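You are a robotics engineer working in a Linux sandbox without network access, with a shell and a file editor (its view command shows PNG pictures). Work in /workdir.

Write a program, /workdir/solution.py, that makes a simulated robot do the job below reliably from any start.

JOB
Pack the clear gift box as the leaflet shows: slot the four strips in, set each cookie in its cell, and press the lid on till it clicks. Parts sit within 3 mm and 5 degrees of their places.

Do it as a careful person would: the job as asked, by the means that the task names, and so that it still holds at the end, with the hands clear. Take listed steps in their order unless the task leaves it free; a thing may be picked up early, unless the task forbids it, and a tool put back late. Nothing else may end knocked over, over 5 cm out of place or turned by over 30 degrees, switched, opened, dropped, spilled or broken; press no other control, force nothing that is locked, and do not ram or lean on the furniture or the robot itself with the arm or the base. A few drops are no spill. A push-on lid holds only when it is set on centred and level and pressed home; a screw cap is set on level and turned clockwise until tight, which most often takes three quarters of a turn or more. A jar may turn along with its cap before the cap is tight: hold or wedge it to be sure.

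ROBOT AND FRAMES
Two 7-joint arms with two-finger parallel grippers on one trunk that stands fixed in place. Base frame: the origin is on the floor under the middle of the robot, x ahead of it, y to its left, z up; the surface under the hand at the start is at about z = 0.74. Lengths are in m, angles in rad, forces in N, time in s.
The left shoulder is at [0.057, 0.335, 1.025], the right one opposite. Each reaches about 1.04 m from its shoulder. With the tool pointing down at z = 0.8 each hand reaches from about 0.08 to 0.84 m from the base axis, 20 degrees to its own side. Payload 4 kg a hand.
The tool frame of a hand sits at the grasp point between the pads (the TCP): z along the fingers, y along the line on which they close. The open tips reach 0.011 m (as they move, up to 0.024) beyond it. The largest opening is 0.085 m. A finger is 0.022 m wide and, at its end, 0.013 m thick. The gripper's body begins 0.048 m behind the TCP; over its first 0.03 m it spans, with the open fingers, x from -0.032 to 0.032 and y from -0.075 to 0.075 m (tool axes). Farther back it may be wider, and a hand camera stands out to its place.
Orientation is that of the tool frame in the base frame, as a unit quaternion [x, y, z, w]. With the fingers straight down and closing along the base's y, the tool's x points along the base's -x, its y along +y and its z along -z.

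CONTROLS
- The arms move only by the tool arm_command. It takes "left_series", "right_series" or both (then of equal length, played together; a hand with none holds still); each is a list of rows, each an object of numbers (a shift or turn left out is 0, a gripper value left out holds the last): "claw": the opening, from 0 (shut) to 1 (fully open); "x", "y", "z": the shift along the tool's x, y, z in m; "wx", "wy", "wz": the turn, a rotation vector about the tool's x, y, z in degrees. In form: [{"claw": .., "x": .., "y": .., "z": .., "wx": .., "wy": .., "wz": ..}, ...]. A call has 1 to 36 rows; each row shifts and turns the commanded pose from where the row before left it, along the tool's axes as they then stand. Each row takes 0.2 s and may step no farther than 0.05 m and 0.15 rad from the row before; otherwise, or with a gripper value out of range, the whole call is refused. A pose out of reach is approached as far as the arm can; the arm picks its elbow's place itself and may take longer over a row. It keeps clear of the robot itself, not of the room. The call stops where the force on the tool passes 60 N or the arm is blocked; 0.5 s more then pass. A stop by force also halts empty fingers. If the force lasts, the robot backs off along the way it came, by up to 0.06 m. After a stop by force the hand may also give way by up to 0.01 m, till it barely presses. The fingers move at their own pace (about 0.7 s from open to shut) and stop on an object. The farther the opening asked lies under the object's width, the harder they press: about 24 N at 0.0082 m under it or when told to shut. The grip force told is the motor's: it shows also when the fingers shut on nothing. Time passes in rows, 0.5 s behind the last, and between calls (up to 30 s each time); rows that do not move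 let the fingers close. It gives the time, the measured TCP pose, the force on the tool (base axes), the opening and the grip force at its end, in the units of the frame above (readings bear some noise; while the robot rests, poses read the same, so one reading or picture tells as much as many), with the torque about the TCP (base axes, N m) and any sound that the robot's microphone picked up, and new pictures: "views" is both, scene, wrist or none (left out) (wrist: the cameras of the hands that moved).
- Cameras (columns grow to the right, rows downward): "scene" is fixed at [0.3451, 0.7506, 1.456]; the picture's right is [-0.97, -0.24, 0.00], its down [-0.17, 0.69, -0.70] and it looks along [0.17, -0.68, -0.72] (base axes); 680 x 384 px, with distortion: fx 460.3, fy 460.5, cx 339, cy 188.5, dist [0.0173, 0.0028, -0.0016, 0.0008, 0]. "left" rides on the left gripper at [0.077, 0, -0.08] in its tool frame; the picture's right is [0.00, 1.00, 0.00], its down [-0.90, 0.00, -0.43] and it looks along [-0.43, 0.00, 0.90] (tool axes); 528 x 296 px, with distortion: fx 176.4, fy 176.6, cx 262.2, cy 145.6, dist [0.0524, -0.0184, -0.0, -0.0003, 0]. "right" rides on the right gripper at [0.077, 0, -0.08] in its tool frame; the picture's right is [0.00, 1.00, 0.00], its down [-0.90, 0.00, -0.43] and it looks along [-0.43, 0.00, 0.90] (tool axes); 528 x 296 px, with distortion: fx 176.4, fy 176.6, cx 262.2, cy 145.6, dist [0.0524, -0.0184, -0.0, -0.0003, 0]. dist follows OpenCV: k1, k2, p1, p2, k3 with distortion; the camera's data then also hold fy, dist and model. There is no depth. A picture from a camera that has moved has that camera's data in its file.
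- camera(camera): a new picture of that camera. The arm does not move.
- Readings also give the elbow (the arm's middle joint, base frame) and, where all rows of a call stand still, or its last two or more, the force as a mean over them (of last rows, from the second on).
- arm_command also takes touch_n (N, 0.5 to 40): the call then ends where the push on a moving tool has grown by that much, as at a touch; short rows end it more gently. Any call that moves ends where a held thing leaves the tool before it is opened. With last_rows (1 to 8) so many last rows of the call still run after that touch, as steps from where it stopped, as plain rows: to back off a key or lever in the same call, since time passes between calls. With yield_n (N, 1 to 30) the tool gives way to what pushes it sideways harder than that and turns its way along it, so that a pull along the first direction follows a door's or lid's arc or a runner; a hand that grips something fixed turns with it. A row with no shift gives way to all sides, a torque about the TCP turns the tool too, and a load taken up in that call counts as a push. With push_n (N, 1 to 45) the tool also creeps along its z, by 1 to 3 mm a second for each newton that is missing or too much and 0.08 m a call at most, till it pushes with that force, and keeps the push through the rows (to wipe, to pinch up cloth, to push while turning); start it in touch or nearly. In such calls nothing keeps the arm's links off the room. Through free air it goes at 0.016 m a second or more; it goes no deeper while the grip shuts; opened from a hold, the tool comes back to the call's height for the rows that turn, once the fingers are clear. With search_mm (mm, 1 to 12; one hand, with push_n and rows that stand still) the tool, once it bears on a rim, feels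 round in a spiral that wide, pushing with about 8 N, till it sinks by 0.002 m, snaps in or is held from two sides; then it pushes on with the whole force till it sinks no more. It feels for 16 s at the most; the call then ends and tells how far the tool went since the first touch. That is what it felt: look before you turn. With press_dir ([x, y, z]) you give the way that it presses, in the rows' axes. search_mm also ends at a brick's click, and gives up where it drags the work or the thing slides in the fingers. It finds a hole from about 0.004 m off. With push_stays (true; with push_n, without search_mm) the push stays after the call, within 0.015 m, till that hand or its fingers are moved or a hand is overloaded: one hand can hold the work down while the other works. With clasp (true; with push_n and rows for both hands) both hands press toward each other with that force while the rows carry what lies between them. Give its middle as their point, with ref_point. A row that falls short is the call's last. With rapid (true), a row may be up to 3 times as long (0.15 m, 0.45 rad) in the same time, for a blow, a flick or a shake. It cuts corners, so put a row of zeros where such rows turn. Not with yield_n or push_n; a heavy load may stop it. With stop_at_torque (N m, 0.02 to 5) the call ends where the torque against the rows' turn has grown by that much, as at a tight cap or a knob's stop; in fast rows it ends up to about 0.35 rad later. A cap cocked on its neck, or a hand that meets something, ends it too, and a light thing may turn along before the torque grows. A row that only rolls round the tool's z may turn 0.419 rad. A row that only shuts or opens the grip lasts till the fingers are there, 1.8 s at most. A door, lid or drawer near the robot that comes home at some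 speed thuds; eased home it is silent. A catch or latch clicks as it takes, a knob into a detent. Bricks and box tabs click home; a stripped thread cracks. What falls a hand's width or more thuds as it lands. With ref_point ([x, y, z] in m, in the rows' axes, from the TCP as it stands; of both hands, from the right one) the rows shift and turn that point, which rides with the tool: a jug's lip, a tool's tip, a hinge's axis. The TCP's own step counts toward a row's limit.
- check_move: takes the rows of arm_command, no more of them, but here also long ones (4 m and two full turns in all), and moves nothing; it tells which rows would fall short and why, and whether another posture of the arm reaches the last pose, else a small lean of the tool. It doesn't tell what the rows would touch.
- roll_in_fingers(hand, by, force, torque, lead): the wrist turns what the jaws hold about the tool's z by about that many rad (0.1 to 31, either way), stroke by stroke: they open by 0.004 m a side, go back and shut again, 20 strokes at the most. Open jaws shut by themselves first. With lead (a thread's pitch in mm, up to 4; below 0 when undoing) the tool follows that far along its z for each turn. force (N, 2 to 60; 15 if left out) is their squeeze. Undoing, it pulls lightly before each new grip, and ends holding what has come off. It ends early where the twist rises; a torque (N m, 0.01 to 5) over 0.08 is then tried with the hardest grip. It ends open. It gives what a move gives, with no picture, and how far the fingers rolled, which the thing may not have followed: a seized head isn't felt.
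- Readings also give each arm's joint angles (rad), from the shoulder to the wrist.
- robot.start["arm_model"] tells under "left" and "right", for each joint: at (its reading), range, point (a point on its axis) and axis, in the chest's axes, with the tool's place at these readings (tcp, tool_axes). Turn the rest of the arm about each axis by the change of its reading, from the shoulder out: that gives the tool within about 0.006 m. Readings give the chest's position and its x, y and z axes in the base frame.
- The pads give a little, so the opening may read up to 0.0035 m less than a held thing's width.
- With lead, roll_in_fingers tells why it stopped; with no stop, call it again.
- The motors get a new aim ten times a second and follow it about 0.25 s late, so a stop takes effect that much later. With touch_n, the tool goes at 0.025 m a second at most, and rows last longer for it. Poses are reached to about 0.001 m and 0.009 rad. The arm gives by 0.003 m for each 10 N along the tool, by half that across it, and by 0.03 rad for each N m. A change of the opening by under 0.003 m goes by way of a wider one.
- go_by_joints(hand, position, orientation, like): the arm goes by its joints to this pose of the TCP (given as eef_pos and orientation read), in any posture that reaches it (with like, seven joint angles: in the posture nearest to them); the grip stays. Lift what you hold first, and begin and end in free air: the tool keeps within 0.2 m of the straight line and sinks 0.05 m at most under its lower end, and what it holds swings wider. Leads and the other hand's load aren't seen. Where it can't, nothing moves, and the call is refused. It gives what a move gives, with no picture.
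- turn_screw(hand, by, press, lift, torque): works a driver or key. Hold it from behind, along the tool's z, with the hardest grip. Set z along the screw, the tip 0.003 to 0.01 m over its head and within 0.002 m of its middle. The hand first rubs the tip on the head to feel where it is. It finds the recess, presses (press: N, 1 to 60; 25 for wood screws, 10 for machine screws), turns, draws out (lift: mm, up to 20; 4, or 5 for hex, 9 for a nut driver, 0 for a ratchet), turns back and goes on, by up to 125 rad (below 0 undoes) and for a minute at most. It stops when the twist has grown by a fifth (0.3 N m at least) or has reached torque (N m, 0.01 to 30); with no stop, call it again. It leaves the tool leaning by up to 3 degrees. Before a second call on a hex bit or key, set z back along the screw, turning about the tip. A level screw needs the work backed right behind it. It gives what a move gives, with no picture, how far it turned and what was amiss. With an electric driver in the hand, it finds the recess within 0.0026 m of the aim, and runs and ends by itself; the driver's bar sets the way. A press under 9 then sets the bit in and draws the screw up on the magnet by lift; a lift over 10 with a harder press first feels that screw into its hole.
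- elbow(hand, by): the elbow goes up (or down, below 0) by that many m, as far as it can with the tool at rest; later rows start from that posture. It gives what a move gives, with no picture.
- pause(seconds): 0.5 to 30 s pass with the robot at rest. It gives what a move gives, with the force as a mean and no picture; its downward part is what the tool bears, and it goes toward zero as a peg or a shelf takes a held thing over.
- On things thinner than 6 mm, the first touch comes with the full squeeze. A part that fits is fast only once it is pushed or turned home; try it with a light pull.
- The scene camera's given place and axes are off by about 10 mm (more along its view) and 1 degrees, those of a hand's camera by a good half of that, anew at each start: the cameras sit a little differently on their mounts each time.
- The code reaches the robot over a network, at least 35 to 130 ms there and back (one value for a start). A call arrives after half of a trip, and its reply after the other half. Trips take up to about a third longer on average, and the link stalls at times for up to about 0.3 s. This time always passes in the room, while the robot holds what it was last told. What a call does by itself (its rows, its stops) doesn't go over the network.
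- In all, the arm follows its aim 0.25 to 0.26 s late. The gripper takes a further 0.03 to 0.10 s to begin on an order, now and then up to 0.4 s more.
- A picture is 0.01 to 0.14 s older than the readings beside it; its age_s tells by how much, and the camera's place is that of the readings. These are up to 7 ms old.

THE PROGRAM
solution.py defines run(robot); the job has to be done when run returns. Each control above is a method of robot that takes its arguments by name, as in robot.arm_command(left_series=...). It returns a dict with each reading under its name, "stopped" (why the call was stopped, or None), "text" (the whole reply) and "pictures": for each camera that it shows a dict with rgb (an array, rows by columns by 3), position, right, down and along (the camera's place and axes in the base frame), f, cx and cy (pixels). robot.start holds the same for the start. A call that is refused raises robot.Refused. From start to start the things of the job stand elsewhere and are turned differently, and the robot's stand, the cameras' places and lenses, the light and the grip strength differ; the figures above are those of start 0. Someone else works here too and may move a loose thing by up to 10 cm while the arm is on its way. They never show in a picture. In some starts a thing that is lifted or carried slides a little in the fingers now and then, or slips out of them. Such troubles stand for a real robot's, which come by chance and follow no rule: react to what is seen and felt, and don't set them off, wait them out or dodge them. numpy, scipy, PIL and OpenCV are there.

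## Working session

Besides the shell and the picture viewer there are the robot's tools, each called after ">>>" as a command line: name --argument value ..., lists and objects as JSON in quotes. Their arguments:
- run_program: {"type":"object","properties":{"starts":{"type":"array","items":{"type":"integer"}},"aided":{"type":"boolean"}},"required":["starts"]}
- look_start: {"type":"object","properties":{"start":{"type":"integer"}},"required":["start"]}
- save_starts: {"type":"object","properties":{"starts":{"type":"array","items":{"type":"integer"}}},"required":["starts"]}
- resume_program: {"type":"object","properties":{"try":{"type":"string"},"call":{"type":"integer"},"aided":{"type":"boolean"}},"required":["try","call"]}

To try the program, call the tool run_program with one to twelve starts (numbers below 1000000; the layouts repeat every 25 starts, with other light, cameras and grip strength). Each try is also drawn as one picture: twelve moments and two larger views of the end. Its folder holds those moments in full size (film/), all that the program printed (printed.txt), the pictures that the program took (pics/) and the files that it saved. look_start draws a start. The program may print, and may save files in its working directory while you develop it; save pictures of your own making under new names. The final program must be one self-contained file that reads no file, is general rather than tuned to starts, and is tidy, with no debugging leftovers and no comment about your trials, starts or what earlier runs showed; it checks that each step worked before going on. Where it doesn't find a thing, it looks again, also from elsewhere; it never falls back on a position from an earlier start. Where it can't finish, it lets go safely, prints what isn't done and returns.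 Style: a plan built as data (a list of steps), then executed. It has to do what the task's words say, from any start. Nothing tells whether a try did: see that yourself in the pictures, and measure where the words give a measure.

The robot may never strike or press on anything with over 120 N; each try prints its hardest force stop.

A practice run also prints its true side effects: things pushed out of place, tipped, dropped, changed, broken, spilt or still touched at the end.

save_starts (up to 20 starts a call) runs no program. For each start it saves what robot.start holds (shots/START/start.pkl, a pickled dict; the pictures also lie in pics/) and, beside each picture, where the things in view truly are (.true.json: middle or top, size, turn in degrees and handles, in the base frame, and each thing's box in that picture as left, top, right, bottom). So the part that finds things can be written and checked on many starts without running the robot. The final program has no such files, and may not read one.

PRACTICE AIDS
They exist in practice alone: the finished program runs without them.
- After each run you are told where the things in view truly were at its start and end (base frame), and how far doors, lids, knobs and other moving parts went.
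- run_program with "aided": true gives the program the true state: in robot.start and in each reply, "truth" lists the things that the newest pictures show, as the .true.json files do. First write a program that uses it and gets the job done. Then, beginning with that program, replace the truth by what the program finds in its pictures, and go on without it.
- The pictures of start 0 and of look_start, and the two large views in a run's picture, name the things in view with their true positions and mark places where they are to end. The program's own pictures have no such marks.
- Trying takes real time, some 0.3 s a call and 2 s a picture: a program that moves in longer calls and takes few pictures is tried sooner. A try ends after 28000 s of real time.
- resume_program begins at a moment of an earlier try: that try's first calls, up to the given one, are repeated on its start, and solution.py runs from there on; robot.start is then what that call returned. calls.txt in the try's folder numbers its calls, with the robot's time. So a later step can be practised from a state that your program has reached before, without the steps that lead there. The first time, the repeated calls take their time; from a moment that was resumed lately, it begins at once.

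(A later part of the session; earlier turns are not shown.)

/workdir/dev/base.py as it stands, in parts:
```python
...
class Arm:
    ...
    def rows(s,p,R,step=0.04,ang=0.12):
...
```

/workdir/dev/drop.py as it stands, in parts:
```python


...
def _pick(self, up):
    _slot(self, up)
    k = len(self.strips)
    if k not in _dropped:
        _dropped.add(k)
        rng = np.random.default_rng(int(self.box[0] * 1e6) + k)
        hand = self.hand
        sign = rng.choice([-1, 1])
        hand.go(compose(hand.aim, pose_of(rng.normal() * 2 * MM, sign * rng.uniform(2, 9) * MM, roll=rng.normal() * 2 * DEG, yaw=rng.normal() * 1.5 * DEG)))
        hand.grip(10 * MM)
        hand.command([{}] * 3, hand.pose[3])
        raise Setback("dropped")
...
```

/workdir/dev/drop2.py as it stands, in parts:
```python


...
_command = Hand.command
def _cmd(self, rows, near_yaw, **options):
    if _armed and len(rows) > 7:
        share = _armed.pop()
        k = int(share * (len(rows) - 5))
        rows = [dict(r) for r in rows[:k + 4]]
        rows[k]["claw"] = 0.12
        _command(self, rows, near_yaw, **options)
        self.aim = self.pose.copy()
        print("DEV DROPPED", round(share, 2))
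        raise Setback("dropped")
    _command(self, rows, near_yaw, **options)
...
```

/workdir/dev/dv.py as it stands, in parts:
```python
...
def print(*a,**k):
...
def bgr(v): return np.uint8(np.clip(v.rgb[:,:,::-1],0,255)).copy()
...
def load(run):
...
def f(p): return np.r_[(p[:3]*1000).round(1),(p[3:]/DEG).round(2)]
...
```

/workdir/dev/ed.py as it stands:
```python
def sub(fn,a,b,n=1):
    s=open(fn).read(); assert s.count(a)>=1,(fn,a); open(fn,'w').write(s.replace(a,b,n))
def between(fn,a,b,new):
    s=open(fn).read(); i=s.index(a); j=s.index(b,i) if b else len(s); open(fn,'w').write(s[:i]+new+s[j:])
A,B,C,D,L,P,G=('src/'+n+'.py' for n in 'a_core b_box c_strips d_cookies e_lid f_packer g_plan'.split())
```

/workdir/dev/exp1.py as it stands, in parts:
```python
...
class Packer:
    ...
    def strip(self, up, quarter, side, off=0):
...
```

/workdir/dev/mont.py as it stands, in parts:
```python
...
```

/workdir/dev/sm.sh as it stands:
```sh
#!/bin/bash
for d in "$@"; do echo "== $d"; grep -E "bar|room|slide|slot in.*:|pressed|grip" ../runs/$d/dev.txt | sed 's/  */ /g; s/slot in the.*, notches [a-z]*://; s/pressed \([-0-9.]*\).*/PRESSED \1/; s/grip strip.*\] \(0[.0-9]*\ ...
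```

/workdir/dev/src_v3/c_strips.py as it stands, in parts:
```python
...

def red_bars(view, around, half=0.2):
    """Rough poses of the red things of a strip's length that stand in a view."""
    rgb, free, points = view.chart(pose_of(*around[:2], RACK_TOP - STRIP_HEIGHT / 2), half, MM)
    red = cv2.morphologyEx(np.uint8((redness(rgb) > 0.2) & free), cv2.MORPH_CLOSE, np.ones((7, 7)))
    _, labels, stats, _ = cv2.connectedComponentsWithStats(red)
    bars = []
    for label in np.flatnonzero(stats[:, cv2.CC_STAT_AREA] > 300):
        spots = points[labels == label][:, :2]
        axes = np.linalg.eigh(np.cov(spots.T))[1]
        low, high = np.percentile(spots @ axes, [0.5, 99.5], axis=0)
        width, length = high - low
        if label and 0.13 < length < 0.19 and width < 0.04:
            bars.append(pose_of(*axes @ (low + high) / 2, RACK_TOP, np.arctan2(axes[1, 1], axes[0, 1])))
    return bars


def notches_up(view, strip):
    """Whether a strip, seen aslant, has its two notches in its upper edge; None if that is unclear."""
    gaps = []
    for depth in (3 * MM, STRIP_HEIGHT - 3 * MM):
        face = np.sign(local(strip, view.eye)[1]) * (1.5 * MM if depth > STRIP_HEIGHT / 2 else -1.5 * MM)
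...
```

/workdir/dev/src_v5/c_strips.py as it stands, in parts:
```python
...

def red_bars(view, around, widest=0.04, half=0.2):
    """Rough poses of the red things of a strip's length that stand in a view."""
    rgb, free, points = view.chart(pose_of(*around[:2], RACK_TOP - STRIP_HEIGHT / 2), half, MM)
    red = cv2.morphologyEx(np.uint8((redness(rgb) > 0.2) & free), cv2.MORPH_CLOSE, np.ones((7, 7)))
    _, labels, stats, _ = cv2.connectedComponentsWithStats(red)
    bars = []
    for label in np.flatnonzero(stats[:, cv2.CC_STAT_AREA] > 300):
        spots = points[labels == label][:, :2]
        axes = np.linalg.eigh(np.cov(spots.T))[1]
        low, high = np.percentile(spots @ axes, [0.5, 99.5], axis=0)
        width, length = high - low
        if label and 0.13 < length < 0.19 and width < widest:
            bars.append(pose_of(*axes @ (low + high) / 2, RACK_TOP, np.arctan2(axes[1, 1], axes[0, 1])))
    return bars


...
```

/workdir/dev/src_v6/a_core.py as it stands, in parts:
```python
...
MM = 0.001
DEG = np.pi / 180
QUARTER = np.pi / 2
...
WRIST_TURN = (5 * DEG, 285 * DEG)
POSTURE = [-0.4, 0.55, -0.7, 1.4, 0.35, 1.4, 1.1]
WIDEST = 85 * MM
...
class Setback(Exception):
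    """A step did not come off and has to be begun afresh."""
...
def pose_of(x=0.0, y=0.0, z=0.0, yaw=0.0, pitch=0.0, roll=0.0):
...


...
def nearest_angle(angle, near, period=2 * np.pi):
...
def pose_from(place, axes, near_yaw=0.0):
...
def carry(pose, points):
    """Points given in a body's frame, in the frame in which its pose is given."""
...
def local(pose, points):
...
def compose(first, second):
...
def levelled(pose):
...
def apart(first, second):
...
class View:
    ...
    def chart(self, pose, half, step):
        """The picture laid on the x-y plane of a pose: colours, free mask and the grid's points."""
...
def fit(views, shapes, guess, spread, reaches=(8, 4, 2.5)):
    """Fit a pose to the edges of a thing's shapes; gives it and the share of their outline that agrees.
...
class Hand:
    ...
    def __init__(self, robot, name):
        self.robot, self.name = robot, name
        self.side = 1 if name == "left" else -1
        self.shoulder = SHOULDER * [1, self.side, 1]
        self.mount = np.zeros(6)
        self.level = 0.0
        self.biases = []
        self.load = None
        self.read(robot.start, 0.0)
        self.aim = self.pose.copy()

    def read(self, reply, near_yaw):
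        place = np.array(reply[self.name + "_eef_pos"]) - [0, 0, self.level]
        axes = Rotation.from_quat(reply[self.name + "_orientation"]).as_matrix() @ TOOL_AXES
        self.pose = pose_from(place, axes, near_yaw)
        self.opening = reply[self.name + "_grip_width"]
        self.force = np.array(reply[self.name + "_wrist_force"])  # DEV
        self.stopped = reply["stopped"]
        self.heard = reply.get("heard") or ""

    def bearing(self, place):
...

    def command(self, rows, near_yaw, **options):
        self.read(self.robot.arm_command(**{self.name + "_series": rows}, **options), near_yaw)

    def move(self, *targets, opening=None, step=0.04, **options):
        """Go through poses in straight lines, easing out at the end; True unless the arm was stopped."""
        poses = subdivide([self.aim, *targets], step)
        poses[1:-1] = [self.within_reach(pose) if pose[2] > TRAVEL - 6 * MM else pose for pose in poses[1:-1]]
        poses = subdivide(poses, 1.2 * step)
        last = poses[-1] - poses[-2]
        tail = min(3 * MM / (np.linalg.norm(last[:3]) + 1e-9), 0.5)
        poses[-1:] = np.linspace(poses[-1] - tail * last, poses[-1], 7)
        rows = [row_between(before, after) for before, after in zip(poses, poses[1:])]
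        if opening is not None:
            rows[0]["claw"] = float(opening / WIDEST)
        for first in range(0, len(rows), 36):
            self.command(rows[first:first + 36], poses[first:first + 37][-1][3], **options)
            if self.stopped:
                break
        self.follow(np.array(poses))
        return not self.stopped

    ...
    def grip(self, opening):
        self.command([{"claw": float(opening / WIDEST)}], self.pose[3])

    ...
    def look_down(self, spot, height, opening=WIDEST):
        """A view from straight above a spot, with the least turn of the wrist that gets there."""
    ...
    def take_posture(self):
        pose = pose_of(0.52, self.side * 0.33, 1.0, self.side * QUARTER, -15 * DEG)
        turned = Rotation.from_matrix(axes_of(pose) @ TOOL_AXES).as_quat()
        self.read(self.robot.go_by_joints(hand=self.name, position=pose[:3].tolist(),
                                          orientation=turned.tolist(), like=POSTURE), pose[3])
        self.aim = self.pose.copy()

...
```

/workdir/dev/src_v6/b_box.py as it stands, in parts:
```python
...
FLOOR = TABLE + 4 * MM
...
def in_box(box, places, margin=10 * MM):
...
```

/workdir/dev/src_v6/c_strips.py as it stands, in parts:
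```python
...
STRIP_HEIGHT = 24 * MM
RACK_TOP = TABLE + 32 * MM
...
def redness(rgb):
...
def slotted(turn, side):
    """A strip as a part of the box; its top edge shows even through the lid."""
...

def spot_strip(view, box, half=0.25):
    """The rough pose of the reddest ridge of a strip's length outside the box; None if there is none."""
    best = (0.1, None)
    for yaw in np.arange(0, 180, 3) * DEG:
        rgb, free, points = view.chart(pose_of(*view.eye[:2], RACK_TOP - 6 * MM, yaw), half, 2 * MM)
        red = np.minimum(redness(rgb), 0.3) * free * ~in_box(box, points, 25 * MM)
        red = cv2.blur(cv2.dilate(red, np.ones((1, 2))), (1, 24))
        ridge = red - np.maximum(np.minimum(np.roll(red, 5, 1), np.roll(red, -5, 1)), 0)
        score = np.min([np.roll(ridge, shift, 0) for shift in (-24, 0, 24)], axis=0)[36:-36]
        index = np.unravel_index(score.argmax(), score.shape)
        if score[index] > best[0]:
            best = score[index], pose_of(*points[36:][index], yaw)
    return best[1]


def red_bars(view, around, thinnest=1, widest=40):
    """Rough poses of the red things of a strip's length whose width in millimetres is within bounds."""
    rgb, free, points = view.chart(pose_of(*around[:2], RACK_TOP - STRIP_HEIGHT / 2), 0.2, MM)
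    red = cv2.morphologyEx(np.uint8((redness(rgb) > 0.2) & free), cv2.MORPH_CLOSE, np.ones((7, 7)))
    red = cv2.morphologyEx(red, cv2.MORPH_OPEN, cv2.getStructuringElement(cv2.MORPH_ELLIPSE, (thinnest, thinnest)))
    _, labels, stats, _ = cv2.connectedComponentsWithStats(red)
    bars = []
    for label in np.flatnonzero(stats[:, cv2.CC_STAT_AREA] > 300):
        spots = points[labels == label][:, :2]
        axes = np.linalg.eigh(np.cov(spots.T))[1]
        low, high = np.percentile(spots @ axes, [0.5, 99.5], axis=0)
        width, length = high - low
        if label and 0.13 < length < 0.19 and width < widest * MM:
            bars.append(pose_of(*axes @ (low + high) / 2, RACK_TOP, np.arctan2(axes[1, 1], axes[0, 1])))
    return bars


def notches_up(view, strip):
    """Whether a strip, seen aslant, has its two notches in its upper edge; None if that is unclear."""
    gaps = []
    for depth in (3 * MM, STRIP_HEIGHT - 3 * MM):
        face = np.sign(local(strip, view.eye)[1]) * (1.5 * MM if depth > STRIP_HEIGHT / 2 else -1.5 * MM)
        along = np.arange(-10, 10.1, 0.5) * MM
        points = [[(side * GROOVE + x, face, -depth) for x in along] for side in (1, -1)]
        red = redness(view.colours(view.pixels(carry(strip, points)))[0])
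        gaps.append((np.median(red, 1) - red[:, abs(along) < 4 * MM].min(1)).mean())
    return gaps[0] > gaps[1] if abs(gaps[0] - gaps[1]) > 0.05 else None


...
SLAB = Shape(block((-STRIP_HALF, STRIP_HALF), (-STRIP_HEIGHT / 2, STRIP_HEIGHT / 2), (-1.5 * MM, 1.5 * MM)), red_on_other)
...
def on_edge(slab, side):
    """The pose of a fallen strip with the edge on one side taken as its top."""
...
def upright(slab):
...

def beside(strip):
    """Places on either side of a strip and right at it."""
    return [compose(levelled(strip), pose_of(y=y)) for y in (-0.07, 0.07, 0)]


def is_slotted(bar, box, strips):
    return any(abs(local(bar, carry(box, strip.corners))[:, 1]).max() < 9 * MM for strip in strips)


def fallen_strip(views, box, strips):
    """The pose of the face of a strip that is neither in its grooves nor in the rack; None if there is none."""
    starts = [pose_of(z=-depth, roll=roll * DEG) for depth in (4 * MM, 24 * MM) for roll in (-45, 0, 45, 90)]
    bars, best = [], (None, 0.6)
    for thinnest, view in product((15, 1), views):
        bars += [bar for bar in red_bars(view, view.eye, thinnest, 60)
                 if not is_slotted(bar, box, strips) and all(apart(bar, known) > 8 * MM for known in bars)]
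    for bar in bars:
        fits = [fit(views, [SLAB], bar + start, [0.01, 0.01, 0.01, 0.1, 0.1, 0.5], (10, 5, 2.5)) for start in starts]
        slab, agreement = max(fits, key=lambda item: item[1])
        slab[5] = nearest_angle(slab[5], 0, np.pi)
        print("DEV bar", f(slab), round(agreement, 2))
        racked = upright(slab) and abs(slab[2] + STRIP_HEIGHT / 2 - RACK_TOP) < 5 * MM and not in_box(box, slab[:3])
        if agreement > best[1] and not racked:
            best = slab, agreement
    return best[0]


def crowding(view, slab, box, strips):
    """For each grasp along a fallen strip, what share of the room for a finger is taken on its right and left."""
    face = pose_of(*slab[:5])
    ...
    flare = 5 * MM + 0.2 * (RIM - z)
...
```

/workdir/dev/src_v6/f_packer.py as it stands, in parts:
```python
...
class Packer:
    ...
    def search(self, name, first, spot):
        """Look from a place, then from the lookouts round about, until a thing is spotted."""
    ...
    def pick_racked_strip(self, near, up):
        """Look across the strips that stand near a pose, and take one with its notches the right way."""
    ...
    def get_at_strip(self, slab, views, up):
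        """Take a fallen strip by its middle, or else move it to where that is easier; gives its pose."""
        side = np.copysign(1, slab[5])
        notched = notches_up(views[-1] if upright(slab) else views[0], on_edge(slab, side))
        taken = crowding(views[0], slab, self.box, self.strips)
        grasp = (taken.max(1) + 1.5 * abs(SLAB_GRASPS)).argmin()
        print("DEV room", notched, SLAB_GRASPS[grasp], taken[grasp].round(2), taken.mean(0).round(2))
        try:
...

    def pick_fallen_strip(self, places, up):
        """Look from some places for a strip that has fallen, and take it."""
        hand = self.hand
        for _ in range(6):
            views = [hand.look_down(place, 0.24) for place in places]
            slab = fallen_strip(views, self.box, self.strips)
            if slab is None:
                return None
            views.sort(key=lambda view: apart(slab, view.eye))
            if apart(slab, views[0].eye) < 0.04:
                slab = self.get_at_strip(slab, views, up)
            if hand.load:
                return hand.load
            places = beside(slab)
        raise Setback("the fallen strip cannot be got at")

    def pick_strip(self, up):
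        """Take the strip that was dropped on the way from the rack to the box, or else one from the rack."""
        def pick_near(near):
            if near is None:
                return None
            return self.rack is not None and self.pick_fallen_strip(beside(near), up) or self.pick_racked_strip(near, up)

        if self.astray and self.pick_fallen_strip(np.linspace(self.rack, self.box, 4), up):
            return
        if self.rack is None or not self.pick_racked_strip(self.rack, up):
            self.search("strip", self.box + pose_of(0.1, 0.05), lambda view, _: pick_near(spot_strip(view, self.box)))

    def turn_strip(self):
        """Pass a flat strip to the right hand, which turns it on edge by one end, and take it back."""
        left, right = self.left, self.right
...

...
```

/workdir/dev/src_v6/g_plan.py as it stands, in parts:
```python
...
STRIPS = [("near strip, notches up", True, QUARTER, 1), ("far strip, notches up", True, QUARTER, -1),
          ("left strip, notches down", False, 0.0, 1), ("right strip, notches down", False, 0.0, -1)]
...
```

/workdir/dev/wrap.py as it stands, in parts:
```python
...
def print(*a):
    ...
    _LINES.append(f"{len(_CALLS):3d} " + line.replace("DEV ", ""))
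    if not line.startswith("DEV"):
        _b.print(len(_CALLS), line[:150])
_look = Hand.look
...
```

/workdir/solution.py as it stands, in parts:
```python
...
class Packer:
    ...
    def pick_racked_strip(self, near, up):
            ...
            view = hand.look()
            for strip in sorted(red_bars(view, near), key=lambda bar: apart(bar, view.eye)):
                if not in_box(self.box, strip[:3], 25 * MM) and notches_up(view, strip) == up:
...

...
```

View /tmp/a.png

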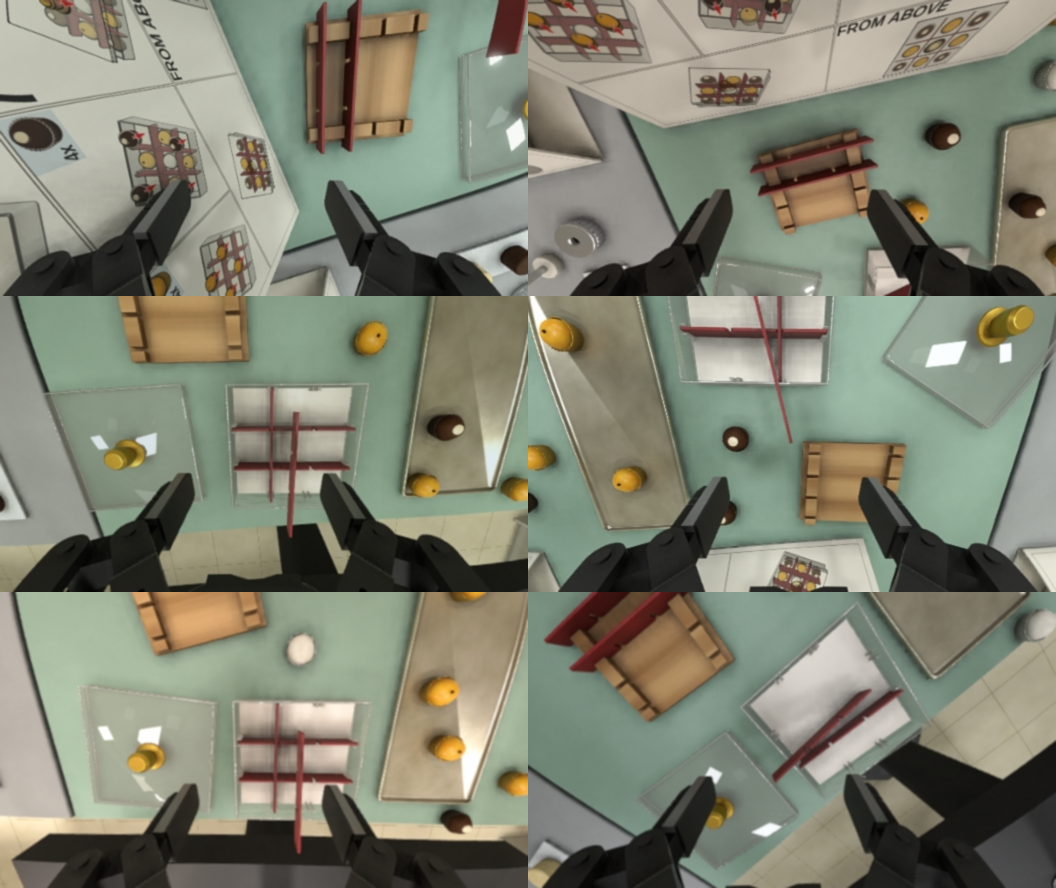

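```bash
cd /workdir/dev; show(){ echo == $1; awk -v a=$2 -v b=$3 '$1>a && $1<b' ../runs/030_start$1/dev.txt | grep -vE "done" | sed 's/  */ /g' | awk '!/ bar / || ($0 !~ /(7(5[6-9]|6[0-3])[.0-9]*) [-0-9.]+ [-0-9.]+ -?8[0-9]/)' | awk '/entry|home/{if(n++>2)next}1' | cut -c1-72 | tr '\n' '|'; echo; }; show 51 156 206; show 56 99 151; show 56 192 240; show 58 161 243
```

```text
== 51
169 strip [615.4 127.2 772. 104.1 -0. 0. ] 0.97|171 grip strip [-0. -0.2 -8.9 0. -0. -0. ] 0.0028 [ 0. 0.7 -0.5]|174 box [-0.1 -0.6 0. 0.9] 0.94 0.94 0.94|174 held [-0.5 -0. -8.9 -0.2 -0. 0. ] 0.92|176 held [-0.7 -0. -8.9 -0.2 -0. -0. ] 0.72|176 stands [ 0.5 -0.8 0.1] 0.88|178 entry [ 0.5 -0.1 30.4 -0.1 0.1 0.1] True|180 entry [ 0.6 0.1 30.4 -0.1 0.1 0.1] True|182 entry [-0.4 -0.2 30.1 -0.1 0.1 0.1] True|
== 56
116 strip [562.1 116.3 772. 77.2 -0. 0. ] 0.85|118 grip strip [ 0.4 -0.4 -9. -0. 0. -0. ] 0.0027 [ 1. -0.3 0.2]|121 box [ 0.4 -0.1 0. 2.8] 0.98 0.98 0.98|121 held [ 0.5 0.7 -9. -0.1 -0. 0. ] 0.82|123 held [ 0.5 0.8 -9. -0. -0. 0. ] 0.77|123 stands [-0.3 1.4 -0.1] 1.0|125 entry [-0.3 0. 40.1 -0.1 -0.3 0.2] True|127 entry [ 0.1 0.5 40. -0.1 -0.4 0.2] True|129 entry [-0.1 0.8 40.1 -0.1 -0.3 0.2] True|
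== 56
205 strip [710.2 114.6 772. 70.6 -0. 0. ] 0.98|207 grip strip [ 0. -0.3 -9. 0. -0. -0. ] 0.0027 [-0.4 1. -0.7]|210 box [ 0.1 -0.2 0. -0.2] 0.98 0.98 0.98|210 held [ 0.2 0.4 -9. -0. -0. -0. ] 0.93|212 held [ 0.2 0.4 -9. -0. -0. 0. ] 0.85|212 stands [ 0.6 -0.3 -0. ] 0.9|214 entry [ 0.4 0.1 35.2 0.1 -0.3 -0.2] True|216 entry [ 0.3 0.2 34.7 0.1 0.1 -0.1] True|218 entry [ 1.5 0.3 35.1 0.1 0.1 -0.1] True|
== 58
174 strip [647.4 133.7 772. 93.7 -0. 0. ] 0.95|176 grip strip [-0. -0. -8.7 -0. -0. -0. ] 0.003 [-0.1 0.7 1.2]|179 box [0.7 0.1 0. 0.4] 0.95 0.95 0.95|179 held [ 0.3 0.4 -8.7 0.1 -0. 0. ] 0.96|181 held [ 0.3 0.5 -8.7 0.1 -0. 0. ] 0.95|181 stands [ 3.1 -1.8 -0.1] 0.92|181 slot in the left strip, notches down: the box has shifted|184 box [ 2.4 -6.4 0. -1.9] 0.86 0.86 0.86|184 held [ 1.1 0.3 -8.7 0.1 0. 0. ] 0.81|186 held [ 0.3 0.5 -8.7 0.1 -0. 0. ] 0.67|186 stands [-0.1 -0.3 0. ] 0.9|188 entry [-0.8 0.1 31.3 0.1 0.2 0.1] True|190 entry [-0.4 -0.1 31.5 0.1 0.2 0.1] True|192 entry [-1.2 -0.6 31.9 0.1 0.2 0.1] True|214 spot 0.49 0.91|214 slot in the left strip, notches down: the strip does not go into its|223 bar [381.4 87.7 773.5 163.2 -4.7 -6.6] 0.94|223 room False 0.0 [0. 0.] [0. 0.]|226 grip strip [ 0. -12.2 -21.1 0. 0. 90. ] 0.024 [ 0.5 -0.6 -0.6]|232 slot in the left strip, notches down: the right arm was stopped: sto|234 short [ -48.3 -180.5 30.9]|235 short [ -48.6 -176.5 31.1]|238 slot in the left strip, notches down: the right arm fell short|
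```

```bash
cd /workdir/dev; cat > e1.py <<'E'
from ed import *
sub(A,"        self.read(robot.start, 0.0)","        self.read(robot.start)")
sub(A,"def read(self, reply, near_yaw):","def read(self, reply):")
sub(A,"self.pose = pose_from(place, axes, near_yaw)","self.pose = pose_from(place, axes, self.bearing(place) + self.side * np.mean(WRIST_TURN))")
sub(A,'''    def command(self, rows, near_yaw, **options):
        self.read(self.robot.arm_command(**{self.name + "_series": rows}, **options), near_yaw)''','''    def command(self, rows, **options):
        self.read(self.robot.arm_command(**{self.name + "_series": rows}, **options))''')
sub(A,"self.command(rows[first:first + 36], poses[first:first + 37][-1][3], **options)","self.command(rows[first:first + 36], **options)")
sub(A,"float(opening / WIDEST)}], self.pose[3])","float(opening / WIDEST)}])")
sub(A,"like=POSTURE), pose[3])","like=POSTURE))")
sub('drop2.py',"rows, near_yaw, **options","rows, **options",9)
sub('drop.py',"[{}] * 3, hand.pose[3])","[{}] * 3)")
between(C,'def spot_strip','def notches_up','''def red_bars(view, around, half=0.2):
    """Rough poses of the straight red things of a strip's length that show in a view, even where they cross."""
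    rgb, free, _ = view.chart(pose_of(*around[:2], RACK_TOP - STRIP_HEIGHT / 2), half, MM)
    red = cv2.dilate(np.uint8((redness(rgb) > 0.14) & free) * 255, np.ones((3, 3)))
    middle, found, bars = len(red) // 2, [], []
    for yaw in np.arange(0, 180, 1.5):
        turned = cv2.warpAffine(red, cv2.getRotationMatrix2D((middle, middle), -yaw, 1), red.shape, flags=cv2.INTER_NEAREST)
        lines = cv2.erode(cv2.morphologyEx(turned, cv2.MORPH_CLOSE, np.ones((5, 1))), np.ones((101, 1)), borderValue=0)
        _, _, stats, centres = cv2.connectedComponentsWithStats(lines)
        for (_, _, width, length, area), (y, x) in zip(stats[1:], centres[1:]):
            if 15 < length < 95 and width < 45:
                place = carry(pose_of(*around[:2], RACK_TOP, yaw * DEG), [(x - middle) * MM, (y - middle) * MM, 0])
                found.append((area, pose_of(*place, yaw * DEG)))
    for _, bar in sorted(found, key=lambda item: -item[0]):
        if all(apart(bar, known) > 15 * MM or abs(np.sin(bar[3] - known[3])) > 0.35 for known in bars):
            bars.append(bar)
    return bars


''')
between(C,'def fallen_strip','def crowding','''def fallen_strip(views, box, strips):
    """The pose of the face of a strip that is neither in its grooves nor in the rack; None if there is none."""
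    starts = [pose_of(z=-depth, roll=roll * DEG) for depth in (0, 24 * MM) for roll in (-45, 0, 45, 90)]
    bars, best = [], (None, 0.6)
    for view in views:
        bars += [bar for bar in red_bars(view, view.eye) if apart(bar, view.eye) < 0.14
                 and not is_slotted(bar, box, strips) and all(apart(bar, known) > 8 * MM for known in bars)]
    for bar in bars:
        fits = [fit(views, [SLAB], bar + start, [0.01, 0.01, 0.01, 0.1, 0.1, 0.5], (10, 5, 2.5)) for start in starts]
        slab, agreement = max(fits, key=lambda item: item[1])
        slab[5] = nearest_angle(slab[5], 0, np.pi)
        print("DEV bar", f(slab), round(agreement, 2))
        racked = upright(slab) and abs(slab[2] + STRIP_HEIGHT / 2 - RACK_TOP) < 5 * MM and not in_box(box, slab[:3])
        if agreement > best[1] and not racked and not is_slotted(slab, box, strips):
            best = slab, agreement
    return best[0]


''')
sub(C,"abs(local(bar, carry(box, strip.corners))[:, 1]).max() < 9 * MM","abs(local(levelled(bar), carry(box, strip.corners))[:, 1]).max() < 8 * MM")
between(P,'    def pick_fallen_strip','    def turn_strip','''    def pick_fallen_strip(self, places, up):
        """Look from some places for a strip that has fallen, and take it."""
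        hand = self.hand
        slab = fallen_strip([hand.look_down(place, 0.24) for place in places], self.box, self.strips)
        for _ in range(5):
            if slab is None:
                return None
            views = [hand.look_down(compose(levelled(slab), pose_of(y=y)), 0.24) for y in (-0.07, 0.07, 0)]
            slab = fallen_strip(views, self.box, self.strips)
            if slab is not None and apart(slab, views[-1].eye) < 0.04:
                slab = self.get_at_strip(slab, views, up)
            if hand.load:
                return hand.load
        raise Setback("the fallen strip cannot be got at")

    def pick_strip(self, up):
        """Take the strip that was dropped on the way from the rack to the box, or else one from the rack."""
        def pick_seen(view, around):
            bars = [bar for bar in red_bars(view, around, 0.3) if not is_slotted(bar, self.box, self.strips)]
            if not bars:
                return None
            places = [compose(bars[0], pose_of(y=y)) for y in (-0.04, 0.04)]
            return self.rack is not None and self.pick_fallen_strip(places, up) or self.pick_racked_strip(bars[0], up)

        if self.astray and self.pick_fallen_strip(np.linspace(self.rack, self.box, 4), up):
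            return
        if self.rack is None or not self.pick_racked_strip(self.rack, up):
            self.search("strip", self.box + pose_of(0.1, 0.05), pick_seen)

''')
between(C,'def beside','def is_slotted','')
sub(P,'''        notched = notches_up(views[-1] if upright(slab) else views[0], on_edge(slab, side))
        taken = crowding(views[0], slab, self.box, self.strips)
''','''        verdicts = [notches_up(view, on_edge(slab, side)) for view in (views[:2] if upright(slab) else views[2:])]
        notched = next((verdict for verdict in verdicts if verdict is not None), None)
        taken = crowding(views[2], slab, self.box, self.strips)
''')
sub(P,'print("DEV room", notched,','print("DEV room", *verdicts,')
E
python e1.py; cat > t10.py <<'E'
from dv import *
import re
def truths(v): return [t for t in v.l['truth'] or [] if 'divider' in t['name']]
for run,n0,k in (('030_start54',49,0),('030_start53',49,0),('030_start57',205,3),('030_start55',188,3),('030_start51',259,3),('030_start66',49,0),('030_start66',78,1),('030_start51',156,2),('030_start56',99,1),('030_start56',192,2),('030_start58',161,2)):
    V,C=load(run)
    vs=[v for v in V if v.l['n']>n0 and 'pick_fallen_strip' in v.l['where']][:4]
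    b=[t for v in vs for t in v.l['truth'] if 'gift box' in t['name']][0]
    box=pose_of(*b['centre'][:2],FLOOR,nearest_angle(b['yaw']*DEG,0,QUARTER))
    st=[slotted(t,s) for _,_,t,s in STRIPS[:k]]
    t=time.time();s=fallen_strip(vs,box,st)
    T={tuple(t['centre'])+(t['yaw'],t['tilt']) for v in vs for t in truths(v) if t['centre'][2] not in (0.76,0.756)}
    print(run,n0,None if s is None else f(s),T,round(time.time()-t))
E
python t10.py
```

```text
030_start54 49 [436.   115.1  788.4   69.1   -0.24  88.54] {(0.436, 0.116, 0.788, -111.0, 0)} 17
030_start53 49 [557.9  116.7  777.7   85.53  16.54 -89.19] {(0.558, 0.118, 0.777, -94.0, 17)} 15
030_start57 205 [459.9   77.1  784.3  173.94   5.05 -88.43] {(0.461, 0.077, 0.784, -6.0, 176)} 4
030_start55 188 [418.9   95.9  787.1   12.91   6.9   88.  ] {(0.42, 0.096, 0.786, -167.0, 171)} 5
030_start51 259 [327.5  -13.6  786.9    0.92  -4.45  88.  ] {(0.329, -0.014, 0.785, 1.0, 176)} 2
030_start66 49 [501.9  168.5  779.2   86.07  14.68 -86.83] {(0.501, 0.154, 0.775, -94.0, 15)} 15
030_start66 78 [501.9  154.   775.    85.89  14.19 -87.64] {(0.502, 0.154, 0.775, -94.0, 15)} 8
030_start51 156 [368.5   10.8  783.7  167.52  -3.79 -88.19] {(0.369, 0.011, 0.783, -12.0, 176)} 10
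030_start56 99 [560.5  107.   753.8   77.4    0.03  89.87] {(0.56, 0.107, 0.752, -102.0, 0)} 8
030_start56 192 [483.5   41.1  788.5   10.6    5.87  87.77] {(0.484, 0.041, 0.788, -169.0, 171)} 4
030_start58 161 [377.7   89.1  784.6  161.09  -4.44  89.73] {(0.378, 0.089, 0.783, -19.0, 176)} 8
```

```bash
cd /workdir/dev; ls ../runs/02[2348]_*/log.pkl | wc -l; cat > t10.py <<'E'
from dv import *
bad=0;n=0;errs=[]
for run in sorted(glob.glob('/workdir/runs/02[2348]_start*/log.pkl')+glob.glob('/workdir/runs/030*/log.pkl')):
    run=run.split('/')[-2]
    V,C=load(run)
    for v in V:
        if not v.l['truth']: continue
        T=[t for t in v.l['truth'] if 'divider' in t['name'] and t['centre'][2]==0.76]
        if not T: continue
        if v.l['where'][-1]=='pick_racked_strip':
            bars=red_bars(v,np.mean([t['centre'] for t in T],0));n+=1
            got=0
            for b in bars:
                t=min(T,key=lambda t:apart(b,np.array(t['centre'])))
                if apart(b,np.array(t['centre']))>0.02: continue
                e=local(pose_of(*t['centre'],t['yaw']*DEG),b[:3])[:2]*1000;errs.append(np.r_[e,nearest_angle(b[3]-t['yaw']*DEG,0,np.pi)/DEG])
                u=notches_up(v,b);got+=u is not None
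                if u is not None and u!=(t['tilt']<90): print('WRONG',run,v.l['n'])
            if got<len(T): bad+=1;print(run,v.l['n'],len(T),len(bars),got,end='; ')
        elif v.l['n']<46 and 'pick_strip' in v.l['where']:
            bars=red_bars(v,v.eye,0.3)
            d=[round(min(apart(b,np.array(t['centre'])) for t in T)*1000) for b in bars]
            if not d or max(d)>15: print('search',run,d)
print(n,bad,np.abs(errs).max(0),np.std(errs,0))
E
time python t10.py
```

```text
8
search 022_start33 [4, 3, 2, 1, 17, 17, 19]
030_start51 78 3 2 0; 030_start51 80 3 4 0; 030_start51 82 3 1 0; 030_start51 84 3 9 1; 030_start53 60 3 10 2; WRONG 030_start53 82
WRONG 030_start53 82
WRONG 030_start53 82
WRONG 030_start53 82
WRONG 030_start53 165
WRONG 030_start53 165
WRONG 030_start53 165
WRONG 030_start53 248
WRONG 030_start53 248
WRONG 030_start53 331
WRONG 030_start53 331
WRONG 030_start53 331
WRONG 030_start53 414
WRONG 030_start53 414
WRONG 030_start54 82
WRONG 030_start54 82
WRONG 030_start54 98
WRONG 030_start54 98
WRONG 030_start54 98
030_start54 100 2 2 1; 030_start54 116 2 1 0; WRONG 030_start54 132
WRONG 030_start54 132
WRONG 030_start54 132
030_start54 134 2 2 1; 030_start54 150 2 1 0; WRONG 030_start54 164
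WRONG 030_start54 164
030_start54 166 2 2 1; WRONG 030_start54 179
WRONG 030_start54 195
WRONG 030_start54 195
WRONG 030_start54 195
030_start54 197 2 2 1; 030_start54 213 2 1 0; WRONG 030_start54 229
030_start54 231 2 2 1; 030_start54 247 2 1 0; WRONG 030_start54 261
030_start54 263 2 2 1; WRONG 030_start54 276
WRONG 030_start54 276
WRONG 030_start54 276
030_start54 294 2 2 1; 030_start54 310 2 1 0; WRONG 030_start54 326
WRONG 030_start54 326
030_start54 328 2 2 1; 030_start54 344 2 1 0; WRONG 030_start54 358
WRONG 030_start54 358
WRONG 030_start54 358
030_start54 360 2 2 1; WRONG 030_start54 373
WRONG 030_start54 389
030_start54 391 2 2 1; 030_start54 407 2 1 0; WRONG 030_start54 423
WRONG 030_start54 423
WRONG 030_start54 423
WRONG 030_start54 423
030_start54 425 2 2 1; 030_start54 441 2 1 0; WRONG 030_start54 455
WRONG 030_start54 455
WRONG 030_start54 455
030_start54 457 2 2 1; WRONG 030_start54 470
WRONG 030_start54 486
030_start54 488 2 2 1; 030_start54 504 2 1 0; WRONG 030_start54 520
WRONG 030_start54 520
WRONG 030_start54 520
WRONG 030_start54 520
030_start54 522 2 2 1; 030_start54 538 2 1 0; WRONG 030_start54 552
WRONG 030_start54 552
030_start54 554 2 2 1; WRONG 030_start56 114
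WRONG 030_start56 114
WRONG 030_start56 114
WRONG 030_start56 182
WRONG 030_start56 182
WRONG 030_start56 184
WRONG 030_start57 110
WRONG 030_start57 110
WRONG 030_start57 126
030_start57 160 2 2 0; 030_start57 162 2 3 0; 030_start57 164 2 10 1; 030_start57 166 2 6 1; WRONG 030_start66 82
WRONG 030_start66 82
WRONG 030_start66 129
WRONG 030_start66 176
WRONG 030_start66 223
WRONG 030_start66 280
030_start66 280 2 5 1; 030_start66 282 2 4 0; 030_start66 284 2 3 0; 030_start66 286 2 1 0; WRONG 030_start66 318
030_start66 318 2 3 1; 030_start66 320 2 4 0; 030_start66 322 2 3 0; 030_start66 324 2 1 0; 304 42 [19.4182 16.1051 77.5   ] [12.3779  3.9883 10.0327]
real	0m58.795s
user	1m11.453s
sys	0m17.904s
```

```bash
cd /workdir/dev; cat > e1.py <<'E'
from ed import *
s=open('src_v5/c_strips.py').read()
old=s[s.index('def red_bars'):s.index('def notches_up')]
old=old.replace('def red_bars(view, around, widest=0.04, half=0.2):','def standing_strips(view, around):').replace('STRIP_HEIGHT / 2), half, MM','STRIP_HEIGHT / 2), 0.2, MM').replace('width < widest','width < 0.04').replace('Rough poses of the red things of a strip\'s length that stand in a view.','The poses of the strips that stand apart from each other in a view from aslant.').replace('bars','strips')
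sub(C,'def notches_up',old+'def notches_up')
sub(P,'sorted(red_bars(view, near), key=lambda bar: apart(bar, view.eye))','sorted(standing_strips(view, near), key=lambda pose: apart(pose, view.eye))')
E
python e1.py; sed -n '/^def standing/,/^def notches/p' src/c_strips.py | head -16;  cat src/*.py wrap.py drop2.py > ../solution.py; python -c "import ast;ast.parse(open('../solution.py').read())"; sed -i 's/^    if not line.startswith("DEV"):/    if not line.startswith("DEV") and "dropped" not in line:/; s/line\[:150\]/line[-60:]/' wrap.py; cat src/*.py wrap.py drop2.py > ../solution.py
```

```text
def standing_strips(view, around):
    """The poses of the strips that stand apart from each other in a view from aslant."""
    rgb, free, points = view.chart(pose_of(*around[:2], RACK_TOP - STRIP_HEIGHT / 2), 0.2, MM)
    red = cv2.morphologyEx(np.uint8((redness(rgb) > 0.2) & free), cv2.MORPH_CLOSE, np.ones((7, 7)))
    _, labels, stats, _ = cv2.connectedComponentsWithStats(red)
    strips = []
    for label in np.flatnonzero(stats[:, cv2.CC_STAT_AREA] > 300):
        spots = points[labels == label][:, :2]
        axes = np.linalg.eigh(np.cov(spots.T))[1]
        low, high = np.percentile(spots @ axes, [0.5, 99.5], axis=0)
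        width, length = high - low
        if label and 0.13 < length < 0.19 and width < 0.04:
            strips.append(pose_of(*axes @ (low + high) / 2, RACK_TOP, np.arctan2(axes[1, 1], axes[0, 1])))
    return strips
```

>>> run_program --starts '[53,55,56,64,73,74]' --aided true

```text
start 53: the program ran to its end; ended at 983 s after 374 calls; force stops 0; side effects: none; picture: runs/031_start53/film.png
truly, at the start (base frame, m): 
truly, at the end (base frame, m): clear gift box middle [0.527, 0.083, 0.758], turned -100.0 degrees; red divider strip middle [0.501, 0.088, 0.756], turned -100.0 degrees; red divider strip middle [0.553, 0.079, 0.756], turned -99.0 degrees; red divider strip middle [0.531, 0.11, 0.756], turned -10.0 degrees; red divider strip middle [0.523, 0.058, 0.756], turned -10.0 degrees; white sugar cookie middle [0.825, -0.093, 0.753], turned 174.0 degrees; yellow pineapple cookie middle [0.674, 0.07, 0.753], turned -23.0 degrees; yellow pineapple cookie middle [0.896, -0.096, 0.753], turned -136.0 degrees; yellow pineapple cookie middle [0.728, -0.216, 0.753], turned -131.0 degrees; yellow pineapple cookie middle [0.549, -0.14, 0.757], turned -30.0 degrees; brown cocoa cookie middle [0.451, -0.219, 0.753], turned 112.0 degrees; brown cocoa cookie middle [0.657, -0.071, 0.757], turned -164.0 degrees; brown cocoa cookie middle [0.572, -0.231, 0.753], turned 85.0 degrees; brown cocoa cookie middle [0.78, 0.037, 0.753], turned 14.0 degrees; clear square lid middle [0.541, 0.337, 0.76], turned -24.0 degrees; green dotted ring middle [0.497, -0.503, 0.765], turned -90.0 degrees
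227  left strip, notches down: the fallen strip cannot be got at
374 The box is packed and shut.

start 55: the program ran to its end; ended at 683 s after 298 calls; force stops 0; side effects: none; picture: runs/031_start55/film.png
truly, at the start (base frame, m): 
truly, at the end (base frame, m): 
298 The box is packed and shut.

start 56: the program ran to its end; ended at 755 s after 298 calls; force stops 0; side effects: none; picture: runs/031_start56/film.png
truly, at the start (base frame, m): 
truly, at the end (base frame, m): clear gift box middle [0.407, 0.024, 0.758], turned -93.0 degrees; red divider strip middle [0.381, 0.025, 0.756], turned -93.0 degrees; red divider strip middle [0.434, 0.022, 0.756], turned -93.0 degrees; red divider strip middle [0.409, 0.05, 0.756], turned -3.0 degrees; red divider strip middle [0.406, -0.003, 0.756], turned -3.0 degrees; white sugar cookie middle [0.453, -0.296, 0.753], turned 41.0 degrees; yellow pineapple cookie middle [0.463, -0.136, 0.757], turned 42.0 degrees; yellow pineapple cookie middle [0.679, -0.002, 0.753], turned -66.0 degrees; brown cocoa cookie middle [0.628, -0.301, 0.753], turned 88.0 degrees; brown cocoa cookie middle [0.712, -0.177, 0.753], turned -9.0 degrees; brown cocoa cookie middle [0.567, -0.296, 0.753], turned -123.0 degrees; brown cocoa cookie middle [0.472, -0.204, 0.757], turned -11.0 degrees; clear square lid middle [0.414, 0.247, 0.76], turned -81.0 degrees; yellow fluted disc middle [0.397, -0.467, 0.761], turned -90.0 degrees; yellow fluted disc middle [0.397, -0.381, 0.761], turned -90.0 degrees; green dotted ring middle [0.397, -0.553, 0.765], turned -90.0 degrees
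298 The box is packed and shut.

start 64: the program ran to its end; ended at 691 s after 273 calls; force stops 0; side effects: none; picture: runs/031_start64/film.png
truly, at the start (base frame, m): 
truly, at the end (base frame, m): clear gift box middle [0.471, 0.025, 0.758], turned -93.0 degrees; red divider strip middle [0.444, 0.027, 0.756], turned -94.0 degrees; red divider strip middle [0.497, 0.023, 0.756], turned -94.0 degrees; red divider strip middle [0.472, 0.052, 0.756], turned -3.0 degrees; red divider strip middle [0.469, -0.001, 0.756], turned -4.0 degrees; white sugar cookie middle [0.696, -0.138, 0.757], turned -141.0 degrees; yellow pineapple cookie middle [0.436, -0.284, 0.753], turned -32.0 degrees; yellow pineapple cookie middle [0.663, -0.043, 0.753], turned -156.0 degrees; yellow pineapple cookie middle [0.768, -0.128, 0.753], turned 135.0 degrees; yellow pineapple cookie middle [0.427, -0.127, 0.757], turned -44.0 degrees; brown cocoa cookie middle [0.588, -0.267, 0.753], turned -12.0 degrees; brown cocoa cookie middle [0.595, -0.032, 0.753], turned -166.0 degrees; brown cocoa cookie middle [0.718, -0.3, 0.753], turned 135.0 degrees; clear square lid middle [0.507, 0.298, 0.76], turned 69.0 degrees; yellow fluted disc middle [0.447, -0.467, 0.761], turned -90.0 degrees; cocoa dough round middle [0.438, 0.514, 0.758], turned -90.0 degrees
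273 The box is packed and shut.

start 73: the program ran to its end; ended at 540 s after 239 calls; force stops 0; side effects: none; picture: runs/031_start73/film.png
truly, at the start (base frame, m): 
truly, at the end (base frame, m): 
239 The box is packed and shut.

start 74: the program ran to its end; ended at 812 s after 242 calls; force stops 0; side effects: none; picture: runs/031_start74/film.png
truly, at the start (base frame, m): 
truly, at the end (base frame, m): clear gift box middle [0.465, 0.069, 0.758], turned -97.0 degrees; red divider strip middle [0.639, 0.19, 0.76], turned -107.0 degrees; red divider strip middle [0.596, 0.158, 0.746], turned -115.0 degrees; red divider strip middle [0.702, 0.17, 0.76], turned -107.0 degrees; white sugar cookie middle [0.672, 0.022, 0.753], turned 136.0 degrees; yellow pineapple cookie middle [0.475, -0.114, 0.757], turned 140.0 degrees; yellow pineapple cookie middle [0.396, -0.296, 0.753], turned -153.0 degrees; yellow pineapple cookie middle [0.714, -0.301, 0.753], turned 119.0 degrees; brown cocoa cookie middle [0.406, -0.1, 0.757], turned 75.0 degrees; brown cocoa cookie middle [0.528, -0.252, 0.753], turned -105.0 degrees; brown cocoa cookie middle [0.651, -0.298, 0.753], turned 88.0 degrees; clear square lid middle [0.488, 0.285, 0.76], turned -105.0 degrees; yellow fluted disc middle [0.447, -0.467, 0.761], turned -90.0 degrees; yellow fluted disc middle [0.447, -0.381, 0.761], turned -90.0 degrees; green dotted ring middle [0.447, -0.553, 0.765], turned -90.0 degrees; cocoa dough round middle [0.513, 0.514, 0.758], turned -90.0 degrees
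98 he near strip, notches up: the fallen strip cannot be got at
145 he near strip, notches up: the fallen strip cannot be got at
193 he near strip, notches up: the fallen strip cannot be got at
241 he near strip, notches up: the fallen strip cannot be got at
242 trip, notches down; press down the right strip, notches down
```

```bash
cd /workdir/dev; cp -r src src_v7; N=900 ./sm.sh 031_start74; show(){ echo == $1; awk -v a=$2 -v b=$3 '$1>a && $1<b' ../runs/031_start$1/dev.txt | grep -vE "done" | sed 's/  */ /g' | awk '!/ bar / || ($0 !~ /(7(5[6-9]|6[0-3])[.0-9]*) [-0-9.]+ [-0-9.]+ -?8[0-9]/)' | cut -c1-62 | tr '\n' '|' | cut -c1-1700; echo; }; show 53 170 275; cat > t10.py <<'E'
from dv import *
ims=[]
for run,n0,k in (('031_start74',56,2),('031_start74',90,2),('031_start53',185,2),('031_start53',215,2)):
    V,C=load(run)
    ims+=[bgr([v for v in V if v.l['n']>n0 and 'pick_fallen_strip' in v.l['where']][k])]
cv2.imwrite('/tmp/a.png',np.vstack([np.hstack(ims[:2]),np.hstack(ims[2:4])]))
E
python t10.py
```

```text
== 031_start74
 49 grip 0.0032| 51  dropped| 60 bar [597.3 157.5 747.2 64.1 1.6 -19.3] 0.93| 60 bar [606.9 177.2 748.3 64.1 1.8 -20.1] 0.72| 60 bar [597.3 157.5 747.2 64.1 1.6 -19.3] 0.93| 66 bar [597.4 157.3 746.7 64.1 1.9 -18.5] 0.94| 66 bar [609.3 180.5 749.2 63.6 3.3 -18.6] 0.45| 66 bar [597.3 157.3 746.6 64.1 1.9 -18.8] 0.95| 66 room True -0.012 [0.66 0.07] [0.66 0.25]| 68 slide [-19.8 9.6] -2.9 True| 76 bar [597.4 157.7 746.8 64.2 2. -19.2] 0.94| 76 bar [739.1 158.7 757.8 73.3 1.6 67. ] 0.98| 76 bar [707.1 167.3 746. 73.5 3.5 73.2] 0.82| 76 bar [611.9 187.6 747.8 64.2 2. -19.4] 0.67| 76 bar [719.5 143.4 790.8 72.4 -0.7 74.9] 0.83| 76 bar [597.4 157.7 746.8 64.2 2. -19.3] 0.95| 76 bar [602.3 167.7 747.4 64.2 1.9 -19.5] 0.76| 82 bar [597.4 158.1 746.8 64.1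 1.9 -18.7] 0.86| 82 bar [602.9 169.3 747.5 64.3 1.6 -19.2] 0.73| 88 bar [597.5 157.6 746.9 64.1 2. -18.7] 0.94| 88 bar [738.2 159.1 757.6 73.1 1

== 53
177 bar [660.6 163.6 746.9 117.1 -0.3 -26.7] 0.94|177 bar [660.7 163.6 746.9 117. -0.3 -26.8] 0.95|183 bar [660.8 163.5 746.5 117. -0.2 -27.2] 0.96|183 bar [660.8 163.5 746.5 117. -0.2 -27.2] 0.96|183 room True 0.03 [0. 0.] [0.27 0. ]|185 slide [-19.6 -10. ] -4.1 True|193 bar [660.1 163.7 746.1 116.9 -0.3 -25.8] 0.96|193 bar [808.3 198.5 732.9 94.2 2.2 -87.6] 0.84|193 bar [660.1 163.7 746.1 116.9 -0.3 -25.8] 0.96|193 room True 0.012 [0.02 0. ] [0.25 0. ]|195 slide [-19.6 -9.9] -3.7 True|203 bar [660. 163.5 746.8 116.8 -0.2 -26.3] 0.96|203 bar [804.3 201.7 741.6 93.7 1.2 -88.6] 0.84|203 bar [660. 163.5 746.7 116.8 -0.2 -25.4] 0.97|203 room True 0.012 [0.02 0. ] [0.26 0. ]|205 slide [-19.6 -9.9] -4.1 True|213 bar [659.2 163.6 746.3 116.7 -0.2 -25.2] 0.96|213 bar [804.7 199.9 741.1 94.7 3.7 -88.7] 0.82|213 bar [659.2 163.6 746.3 116.7 -0.2 -25.3] 0.96|213 room True 0.012 [0.02 0.01] [0.25 0. ]|215 slide [-19.7 -9.9] -3.5 True|223 bar [659. 163.5 746.3 116.6 -0.3 -25.4] 0.96|223 bar [659. 163.4 746.3 116.6 -0.3 -25.3] 0.96|223 room True 0.012 [0.02 0.01] [0.24 0. ]|225 slide [-19.7 -9.9] -3.8 True|227 slot in the left strip, notches down: the fallen strip can|237 bar [658.9 163.3 746.3 116.6 -0.2 -25.6] 0.97|237 bar [658.9 163.3 746.3 116.6 -0.2 -25.6] 0.97|243 bar [658.9 163.3 746.4 116.7 -0. -25.1] 0.96|243 room True 0.012 [0.01 0.01] [0.24 0. ]|245 slide [-19.7 -9.9] -3.6 True|253 bar [658.7 163.2 746.6 116.6 -0.1 -25.1] 0.95|253 room True 0.012 [0.01 0.01] [0.24 0. ]|255 slide [-19.7 -9.9] -3.8 True|263 bar [658.6 163.1 746.4 116.6 -0.2 -24.9] 0.96|263 bar [802.3 198.6 747.7 95. 4.5 43.8] 0.77|263 bar [658.7 163.1 746.4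 116.6 -0.2 -24.8] 0.96|263 room True 0.012 [0.01 0.0
```

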